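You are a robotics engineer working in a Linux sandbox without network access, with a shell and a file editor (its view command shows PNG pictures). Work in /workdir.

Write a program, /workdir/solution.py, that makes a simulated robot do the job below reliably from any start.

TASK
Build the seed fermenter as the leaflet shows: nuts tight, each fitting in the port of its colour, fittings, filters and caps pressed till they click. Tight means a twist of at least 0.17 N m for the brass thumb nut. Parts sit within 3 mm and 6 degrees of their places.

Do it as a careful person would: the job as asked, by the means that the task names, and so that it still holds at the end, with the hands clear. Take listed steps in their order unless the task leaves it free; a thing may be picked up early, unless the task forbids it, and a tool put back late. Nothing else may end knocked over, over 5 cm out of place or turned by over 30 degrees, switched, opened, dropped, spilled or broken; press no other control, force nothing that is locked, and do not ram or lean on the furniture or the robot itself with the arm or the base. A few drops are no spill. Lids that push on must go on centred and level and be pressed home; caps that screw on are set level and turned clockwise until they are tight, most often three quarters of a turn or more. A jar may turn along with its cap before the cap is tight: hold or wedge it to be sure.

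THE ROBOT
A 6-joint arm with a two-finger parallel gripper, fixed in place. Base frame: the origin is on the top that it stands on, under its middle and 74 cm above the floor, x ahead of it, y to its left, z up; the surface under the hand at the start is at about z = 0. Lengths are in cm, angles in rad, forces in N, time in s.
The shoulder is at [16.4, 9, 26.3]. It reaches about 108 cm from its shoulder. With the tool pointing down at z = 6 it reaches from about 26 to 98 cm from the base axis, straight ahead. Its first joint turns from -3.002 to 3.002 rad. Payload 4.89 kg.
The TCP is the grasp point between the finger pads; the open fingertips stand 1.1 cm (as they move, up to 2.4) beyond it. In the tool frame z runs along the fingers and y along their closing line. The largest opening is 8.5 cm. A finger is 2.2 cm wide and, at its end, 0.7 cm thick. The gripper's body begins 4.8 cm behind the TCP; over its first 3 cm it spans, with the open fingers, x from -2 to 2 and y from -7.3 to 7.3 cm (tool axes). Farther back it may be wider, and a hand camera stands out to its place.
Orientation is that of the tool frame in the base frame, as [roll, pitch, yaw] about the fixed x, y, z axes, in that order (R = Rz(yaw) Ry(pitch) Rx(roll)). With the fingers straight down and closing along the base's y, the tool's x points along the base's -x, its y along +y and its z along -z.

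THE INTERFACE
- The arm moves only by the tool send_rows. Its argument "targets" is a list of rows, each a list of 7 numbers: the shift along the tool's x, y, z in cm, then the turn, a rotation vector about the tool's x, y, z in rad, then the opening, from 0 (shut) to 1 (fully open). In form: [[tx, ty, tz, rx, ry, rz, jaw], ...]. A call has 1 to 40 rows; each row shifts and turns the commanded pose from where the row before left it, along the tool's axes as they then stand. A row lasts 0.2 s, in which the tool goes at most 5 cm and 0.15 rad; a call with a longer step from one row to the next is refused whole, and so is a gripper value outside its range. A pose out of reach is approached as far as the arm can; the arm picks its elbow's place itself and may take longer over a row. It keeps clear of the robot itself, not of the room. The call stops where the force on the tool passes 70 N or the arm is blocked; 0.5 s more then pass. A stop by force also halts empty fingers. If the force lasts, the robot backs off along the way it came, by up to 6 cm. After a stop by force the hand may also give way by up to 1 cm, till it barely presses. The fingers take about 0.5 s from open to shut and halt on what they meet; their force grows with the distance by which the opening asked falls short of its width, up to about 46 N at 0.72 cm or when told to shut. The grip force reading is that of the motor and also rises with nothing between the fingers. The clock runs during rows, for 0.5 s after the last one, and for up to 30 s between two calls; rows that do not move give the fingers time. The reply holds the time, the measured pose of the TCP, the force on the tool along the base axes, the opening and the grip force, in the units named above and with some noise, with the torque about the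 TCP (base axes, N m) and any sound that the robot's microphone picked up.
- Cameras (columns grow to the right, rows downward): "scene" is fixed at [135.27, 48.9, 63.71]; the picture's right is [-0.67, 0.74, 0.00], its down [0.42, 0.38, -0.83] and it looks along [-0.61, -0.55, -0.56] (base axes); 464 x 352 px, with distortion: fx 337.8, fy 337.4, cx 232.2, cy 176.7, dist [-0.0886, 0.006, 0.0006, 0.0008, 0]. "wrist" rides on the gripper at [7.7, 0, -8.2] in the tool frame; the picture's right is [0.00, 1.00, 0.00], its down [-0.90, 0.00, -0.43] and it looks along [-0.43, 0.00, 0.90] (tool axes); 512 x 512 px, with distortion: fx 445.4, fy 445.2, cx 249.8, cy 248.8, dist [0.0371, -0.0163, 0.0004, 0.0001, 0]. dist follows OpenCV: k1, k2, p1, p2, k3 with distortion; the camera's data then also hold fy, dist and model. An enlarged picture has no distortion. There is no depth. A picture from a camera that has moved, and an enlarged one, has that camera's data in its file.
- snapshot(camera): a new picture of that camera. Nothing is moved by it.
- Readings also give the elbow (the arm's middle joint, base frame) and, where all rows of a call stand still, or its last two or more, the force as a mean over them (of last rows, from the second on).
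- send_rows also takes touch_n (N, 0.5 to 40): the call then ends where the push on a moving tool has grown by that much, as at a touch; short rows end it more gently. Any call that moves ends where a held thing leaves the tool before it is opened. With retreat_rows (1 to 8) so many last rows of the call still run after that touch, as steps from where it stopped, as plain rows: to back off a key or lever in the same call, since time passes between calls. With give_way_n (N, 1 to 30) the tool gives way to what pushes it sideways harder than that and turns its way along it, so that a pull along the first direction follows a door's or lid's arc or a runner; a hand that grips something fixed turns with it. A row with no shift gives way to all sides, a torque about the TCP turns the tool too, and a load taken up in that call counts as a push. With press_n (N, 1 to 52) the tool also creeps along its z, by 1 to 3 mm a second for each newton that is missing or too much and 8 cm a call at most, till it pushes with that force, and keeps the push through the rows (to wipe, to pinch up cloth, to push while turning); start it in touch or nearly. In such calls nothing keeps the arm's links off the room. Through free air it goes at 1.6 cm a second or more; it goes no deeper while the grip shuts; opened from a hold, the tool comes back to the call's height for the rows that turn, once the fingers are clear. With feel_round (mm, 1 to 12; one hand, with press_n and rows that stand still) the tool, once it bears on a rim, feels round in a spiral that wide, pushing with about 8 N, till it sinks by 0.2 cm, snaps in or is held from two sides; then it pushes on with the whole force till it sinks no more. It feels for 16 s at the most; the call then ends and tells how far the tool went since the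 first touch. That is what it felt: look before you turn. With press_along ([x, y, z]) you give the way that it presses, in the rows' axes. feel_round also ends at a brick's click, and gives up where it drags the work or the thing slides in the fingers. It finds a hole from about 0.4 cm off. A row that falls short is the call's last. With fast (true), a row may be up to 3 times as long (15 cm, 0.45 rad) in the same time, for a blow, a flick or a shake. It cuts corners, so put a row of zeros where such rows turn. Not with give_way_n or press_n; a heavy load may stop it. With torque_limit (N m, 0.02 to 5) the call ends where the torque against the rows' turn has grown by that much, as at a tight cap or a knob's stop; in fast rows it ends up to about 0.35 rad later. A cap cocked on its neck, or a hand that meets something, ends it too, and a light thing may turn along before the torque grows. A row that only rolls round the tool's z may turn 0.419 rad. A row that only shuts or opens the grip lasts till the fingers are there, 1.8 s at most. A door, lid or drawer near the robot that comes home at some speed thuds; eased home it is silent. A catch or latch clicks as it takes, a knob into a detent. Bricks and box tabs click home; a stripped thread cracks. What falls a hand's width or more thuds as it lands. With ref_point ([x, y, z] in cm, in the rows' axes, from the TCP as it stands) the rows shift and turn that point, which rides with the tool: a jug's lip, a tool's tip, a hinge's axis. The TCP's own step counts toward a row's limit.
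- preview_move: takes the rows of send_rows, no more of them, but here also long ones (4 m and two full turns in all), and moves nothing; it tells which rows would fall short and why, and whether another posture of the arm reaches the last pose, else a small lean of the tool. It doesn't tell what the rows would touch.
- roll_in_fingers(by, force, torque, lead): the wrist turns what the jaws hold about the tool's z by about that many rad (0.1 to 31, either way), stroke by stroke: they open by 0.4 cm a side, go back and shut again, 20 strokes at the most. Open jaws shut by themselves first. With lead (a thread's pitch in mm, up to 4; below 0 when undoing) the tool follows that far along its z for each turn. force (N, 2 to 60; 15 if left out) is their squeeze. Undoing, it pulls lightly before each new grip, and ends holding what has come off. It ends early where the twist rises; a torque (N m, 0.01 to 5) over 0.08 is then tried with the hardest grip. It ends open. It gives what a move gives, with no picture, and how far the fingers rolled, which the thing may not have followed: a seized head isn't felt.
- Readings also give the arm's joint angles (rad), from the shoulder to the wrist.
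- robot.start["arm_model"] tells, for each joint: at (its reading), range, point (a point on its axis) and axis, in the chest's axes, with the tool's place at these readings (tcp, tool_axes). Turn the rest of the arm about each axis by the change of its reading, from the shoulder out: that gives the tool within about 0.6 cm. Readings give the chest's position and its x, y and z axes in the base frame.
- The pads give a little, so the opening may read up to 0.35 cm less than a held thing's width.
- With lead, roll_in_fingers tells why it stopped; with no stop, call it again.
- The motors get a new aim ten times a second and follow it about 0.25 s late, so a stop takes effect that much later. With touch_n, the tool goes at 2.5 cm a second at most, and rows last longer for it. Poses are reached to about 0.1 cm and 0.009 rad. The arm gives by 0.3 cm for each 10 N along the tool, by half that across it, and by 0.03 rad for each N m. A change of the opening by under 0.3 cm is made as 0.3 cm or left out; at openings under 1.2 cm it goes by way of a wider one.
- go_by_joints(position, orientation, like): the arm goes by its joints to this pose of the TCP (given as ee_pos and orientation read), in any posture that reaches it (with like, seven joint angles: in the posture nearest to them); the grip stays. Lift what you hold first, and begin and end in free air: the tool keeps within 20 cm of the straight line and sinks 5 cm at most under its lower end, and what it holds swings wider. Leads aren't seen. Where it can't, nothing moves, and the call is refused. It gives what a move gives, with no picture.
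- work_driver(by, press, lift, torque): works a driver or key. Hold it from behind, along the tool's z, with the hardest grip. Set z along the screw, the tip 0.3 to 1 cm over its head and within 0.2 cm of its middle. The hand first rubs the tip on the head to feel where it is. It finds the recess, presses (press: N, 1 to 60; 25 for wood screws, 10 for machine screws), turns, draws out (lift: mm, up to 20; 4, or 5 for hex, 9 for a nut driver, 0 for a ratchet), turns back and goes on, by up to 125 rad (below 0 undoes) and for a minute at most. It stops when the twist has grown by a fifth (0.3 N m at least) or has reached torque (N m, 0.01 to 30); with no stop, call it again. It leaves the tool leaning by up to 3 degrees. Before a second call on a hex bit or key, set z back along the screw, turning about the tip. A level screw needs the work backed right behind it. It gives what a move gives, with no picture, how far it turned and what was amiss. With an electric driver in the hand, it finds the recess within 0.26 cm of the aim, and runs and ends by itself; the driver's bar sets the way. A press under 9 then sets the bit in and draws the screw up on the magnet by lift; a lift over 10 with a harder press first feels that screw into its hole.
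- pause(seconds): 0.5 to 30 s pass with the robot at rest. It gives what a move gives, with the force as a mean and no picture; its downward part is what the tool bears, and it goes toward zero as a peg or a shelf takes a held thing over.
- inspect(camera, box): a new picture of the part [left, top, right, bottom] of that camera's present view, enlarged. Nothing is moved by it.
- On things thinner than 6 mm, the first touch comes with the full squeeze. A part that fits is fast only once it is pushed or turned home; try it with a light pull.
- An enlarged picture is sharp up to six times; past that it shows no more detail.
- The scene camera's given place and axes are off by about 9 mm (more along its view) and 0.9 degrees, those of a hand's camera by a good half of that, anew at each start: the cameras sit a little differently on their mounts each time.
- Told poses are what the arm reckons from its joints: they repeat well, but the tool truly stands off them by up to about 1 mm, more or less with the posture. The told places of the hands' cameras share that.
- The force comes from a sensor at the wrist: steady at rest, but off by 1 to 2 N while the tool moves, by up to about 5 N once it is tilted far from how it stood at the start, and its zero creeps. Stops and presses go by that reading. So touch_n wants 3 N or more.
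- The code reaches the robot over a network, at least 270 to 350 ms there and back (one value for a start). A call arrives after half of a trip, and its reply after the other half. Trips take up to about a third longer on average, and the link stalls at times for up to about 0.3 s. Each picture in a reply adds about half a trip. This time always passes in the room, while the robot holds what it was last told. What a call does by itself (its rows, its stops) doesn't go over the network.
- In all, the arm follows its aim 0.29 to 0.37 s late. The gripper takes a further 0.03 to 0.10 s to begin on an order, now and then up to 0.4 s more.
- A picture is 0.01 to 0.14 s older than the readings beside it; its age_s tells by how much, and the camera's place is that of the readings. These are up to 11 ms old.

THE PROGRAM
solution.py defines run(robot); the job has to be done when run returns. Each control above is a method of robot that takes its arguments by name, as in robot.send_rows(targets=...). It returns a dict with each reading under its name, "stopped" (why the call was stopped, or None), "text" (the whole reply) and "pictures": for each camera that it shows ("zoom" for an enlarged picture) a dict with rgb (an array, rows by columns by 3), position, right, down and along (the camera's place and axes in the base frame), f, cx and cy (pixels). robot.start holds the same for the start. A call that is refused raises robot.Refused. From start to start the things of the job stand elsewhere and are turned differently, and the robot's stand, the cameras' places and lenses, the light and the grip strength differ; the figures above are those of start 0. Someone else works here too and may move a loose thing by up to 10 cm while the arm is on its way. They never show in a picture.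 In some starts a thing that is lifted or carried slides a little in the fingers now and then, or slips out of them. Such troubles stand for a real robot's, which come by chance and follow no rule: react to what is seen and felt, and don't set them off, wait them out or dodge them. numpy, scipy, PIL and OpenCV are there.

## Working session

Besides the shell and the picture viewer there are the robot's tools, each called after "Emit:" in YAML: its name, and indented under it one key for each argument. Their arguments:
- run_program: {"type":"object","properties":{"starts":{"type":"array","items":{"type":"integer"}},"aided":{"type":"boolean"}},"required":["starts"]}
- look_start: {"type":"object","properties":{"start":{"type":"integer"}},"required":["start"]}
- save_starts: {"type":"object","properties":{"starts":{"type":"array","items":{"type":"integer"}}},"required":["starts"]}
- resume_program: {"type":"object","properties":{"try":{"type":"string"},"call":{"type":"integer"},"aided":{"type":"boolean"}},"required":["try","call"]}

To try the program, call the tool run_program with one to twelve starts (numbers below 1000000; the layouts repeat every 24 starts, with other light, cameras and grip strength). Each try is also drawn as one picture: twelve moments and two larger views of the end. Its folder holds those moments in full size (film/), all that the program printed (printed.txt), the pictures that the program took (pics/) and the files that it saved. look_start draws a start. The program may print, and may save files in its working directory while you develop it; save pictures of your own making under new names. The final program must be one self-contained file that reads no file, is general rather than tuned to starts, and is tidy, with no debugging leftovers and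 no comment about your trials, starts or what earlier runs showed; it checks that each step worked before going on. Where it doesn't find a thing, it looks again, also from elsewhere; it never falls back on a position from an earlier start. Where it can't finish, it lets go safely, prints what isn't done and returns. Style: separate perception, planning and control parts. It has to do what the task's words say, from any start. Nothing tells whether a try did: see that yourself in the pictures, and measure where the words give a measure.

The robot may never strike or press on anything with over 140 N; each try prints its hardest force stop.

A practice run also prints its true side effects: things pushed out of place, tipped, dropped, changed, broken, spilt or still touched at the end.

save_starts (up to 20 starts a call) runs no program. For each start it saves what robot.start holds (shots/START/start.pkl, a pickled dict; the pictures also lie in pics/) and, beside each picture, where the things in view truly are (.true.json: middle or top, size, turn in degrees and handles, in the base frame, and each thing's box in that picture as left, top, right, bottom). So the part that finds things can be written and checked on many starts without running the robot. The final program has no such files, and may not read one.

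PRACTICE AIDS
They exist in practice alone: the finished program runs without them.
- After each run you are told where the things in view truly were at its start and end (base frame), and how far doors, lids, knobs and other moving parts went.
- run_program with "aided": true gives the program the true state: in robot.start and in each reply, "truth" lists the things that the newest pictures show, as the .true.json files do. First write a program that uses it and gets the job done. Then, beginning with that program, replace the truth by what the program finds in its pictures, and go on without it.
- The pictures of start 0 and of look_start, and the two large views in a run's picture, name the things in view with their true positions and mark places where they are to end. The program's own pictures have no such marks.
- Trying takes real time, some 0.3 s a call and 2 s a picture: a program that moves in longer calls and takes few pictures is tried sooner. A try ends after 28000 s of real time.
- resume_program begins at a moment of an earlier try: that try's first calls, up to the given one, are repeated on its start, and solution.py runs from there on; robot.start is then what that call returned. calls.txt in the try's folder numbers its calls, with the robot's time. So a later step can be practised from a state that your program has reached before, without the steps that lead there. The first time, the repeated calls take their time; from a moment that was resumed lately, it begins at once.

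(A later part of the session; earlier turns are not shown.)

View /workdir/v/a.png

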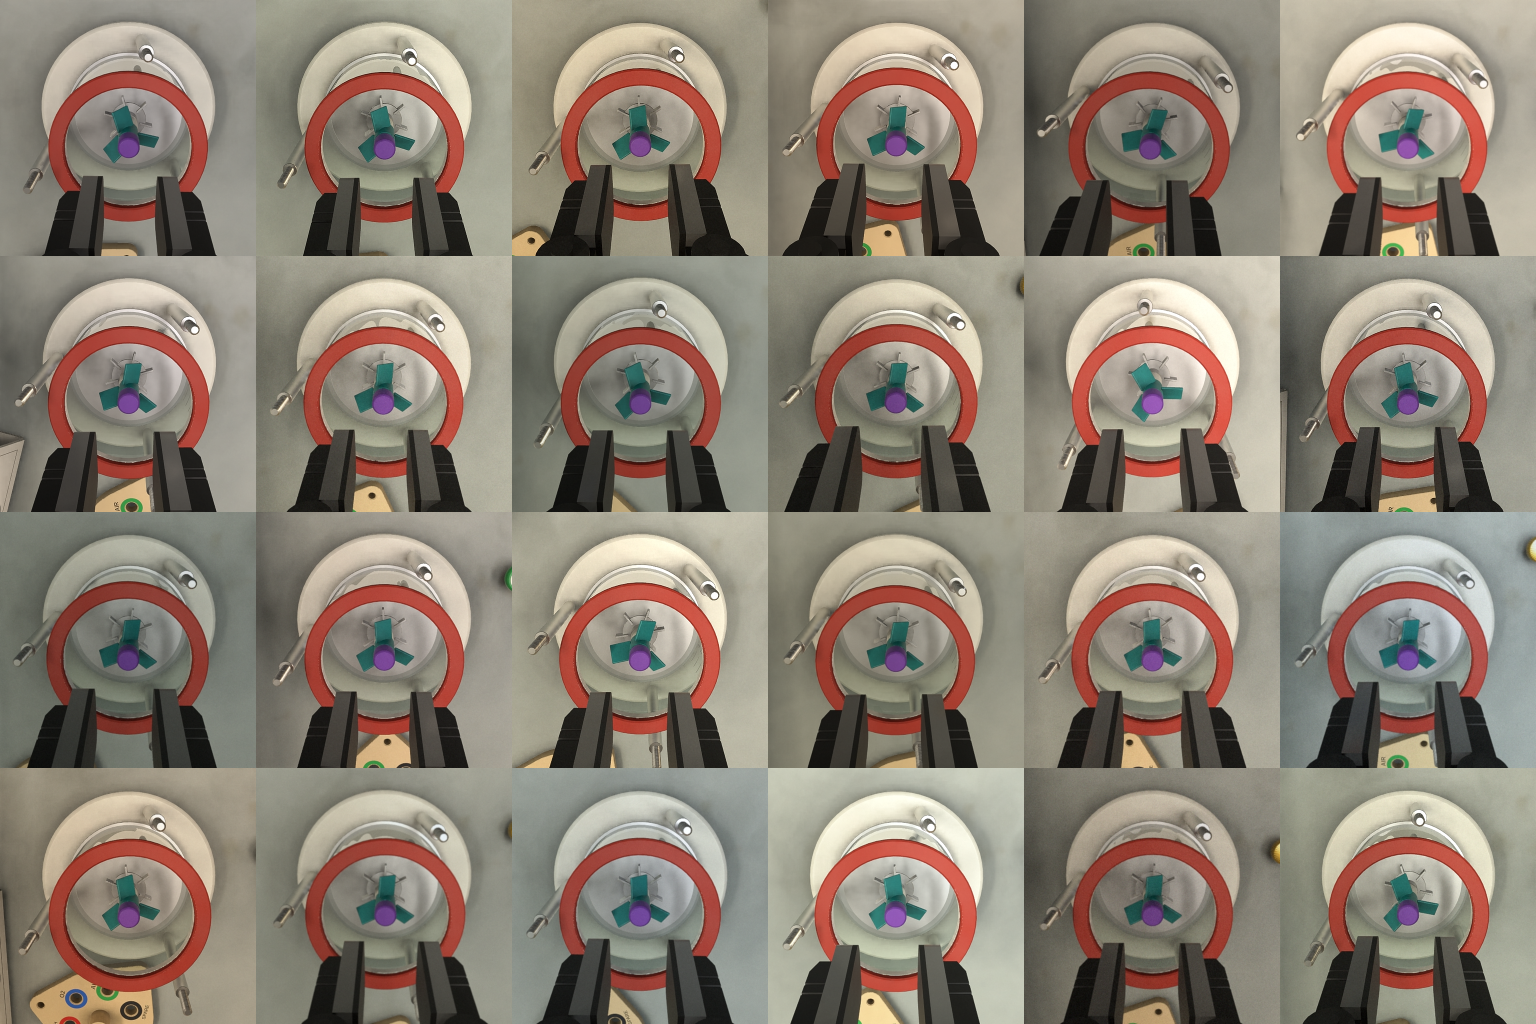

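View /workdir/v/b.png

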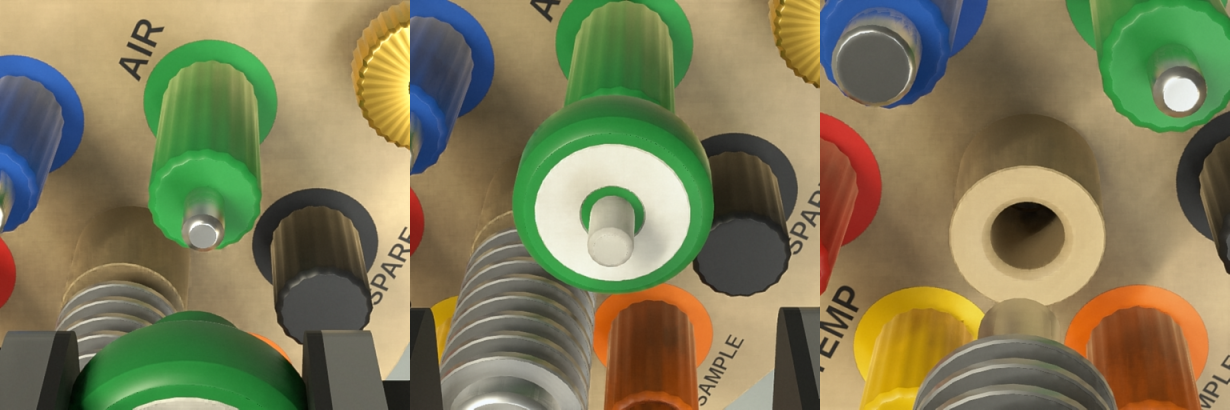

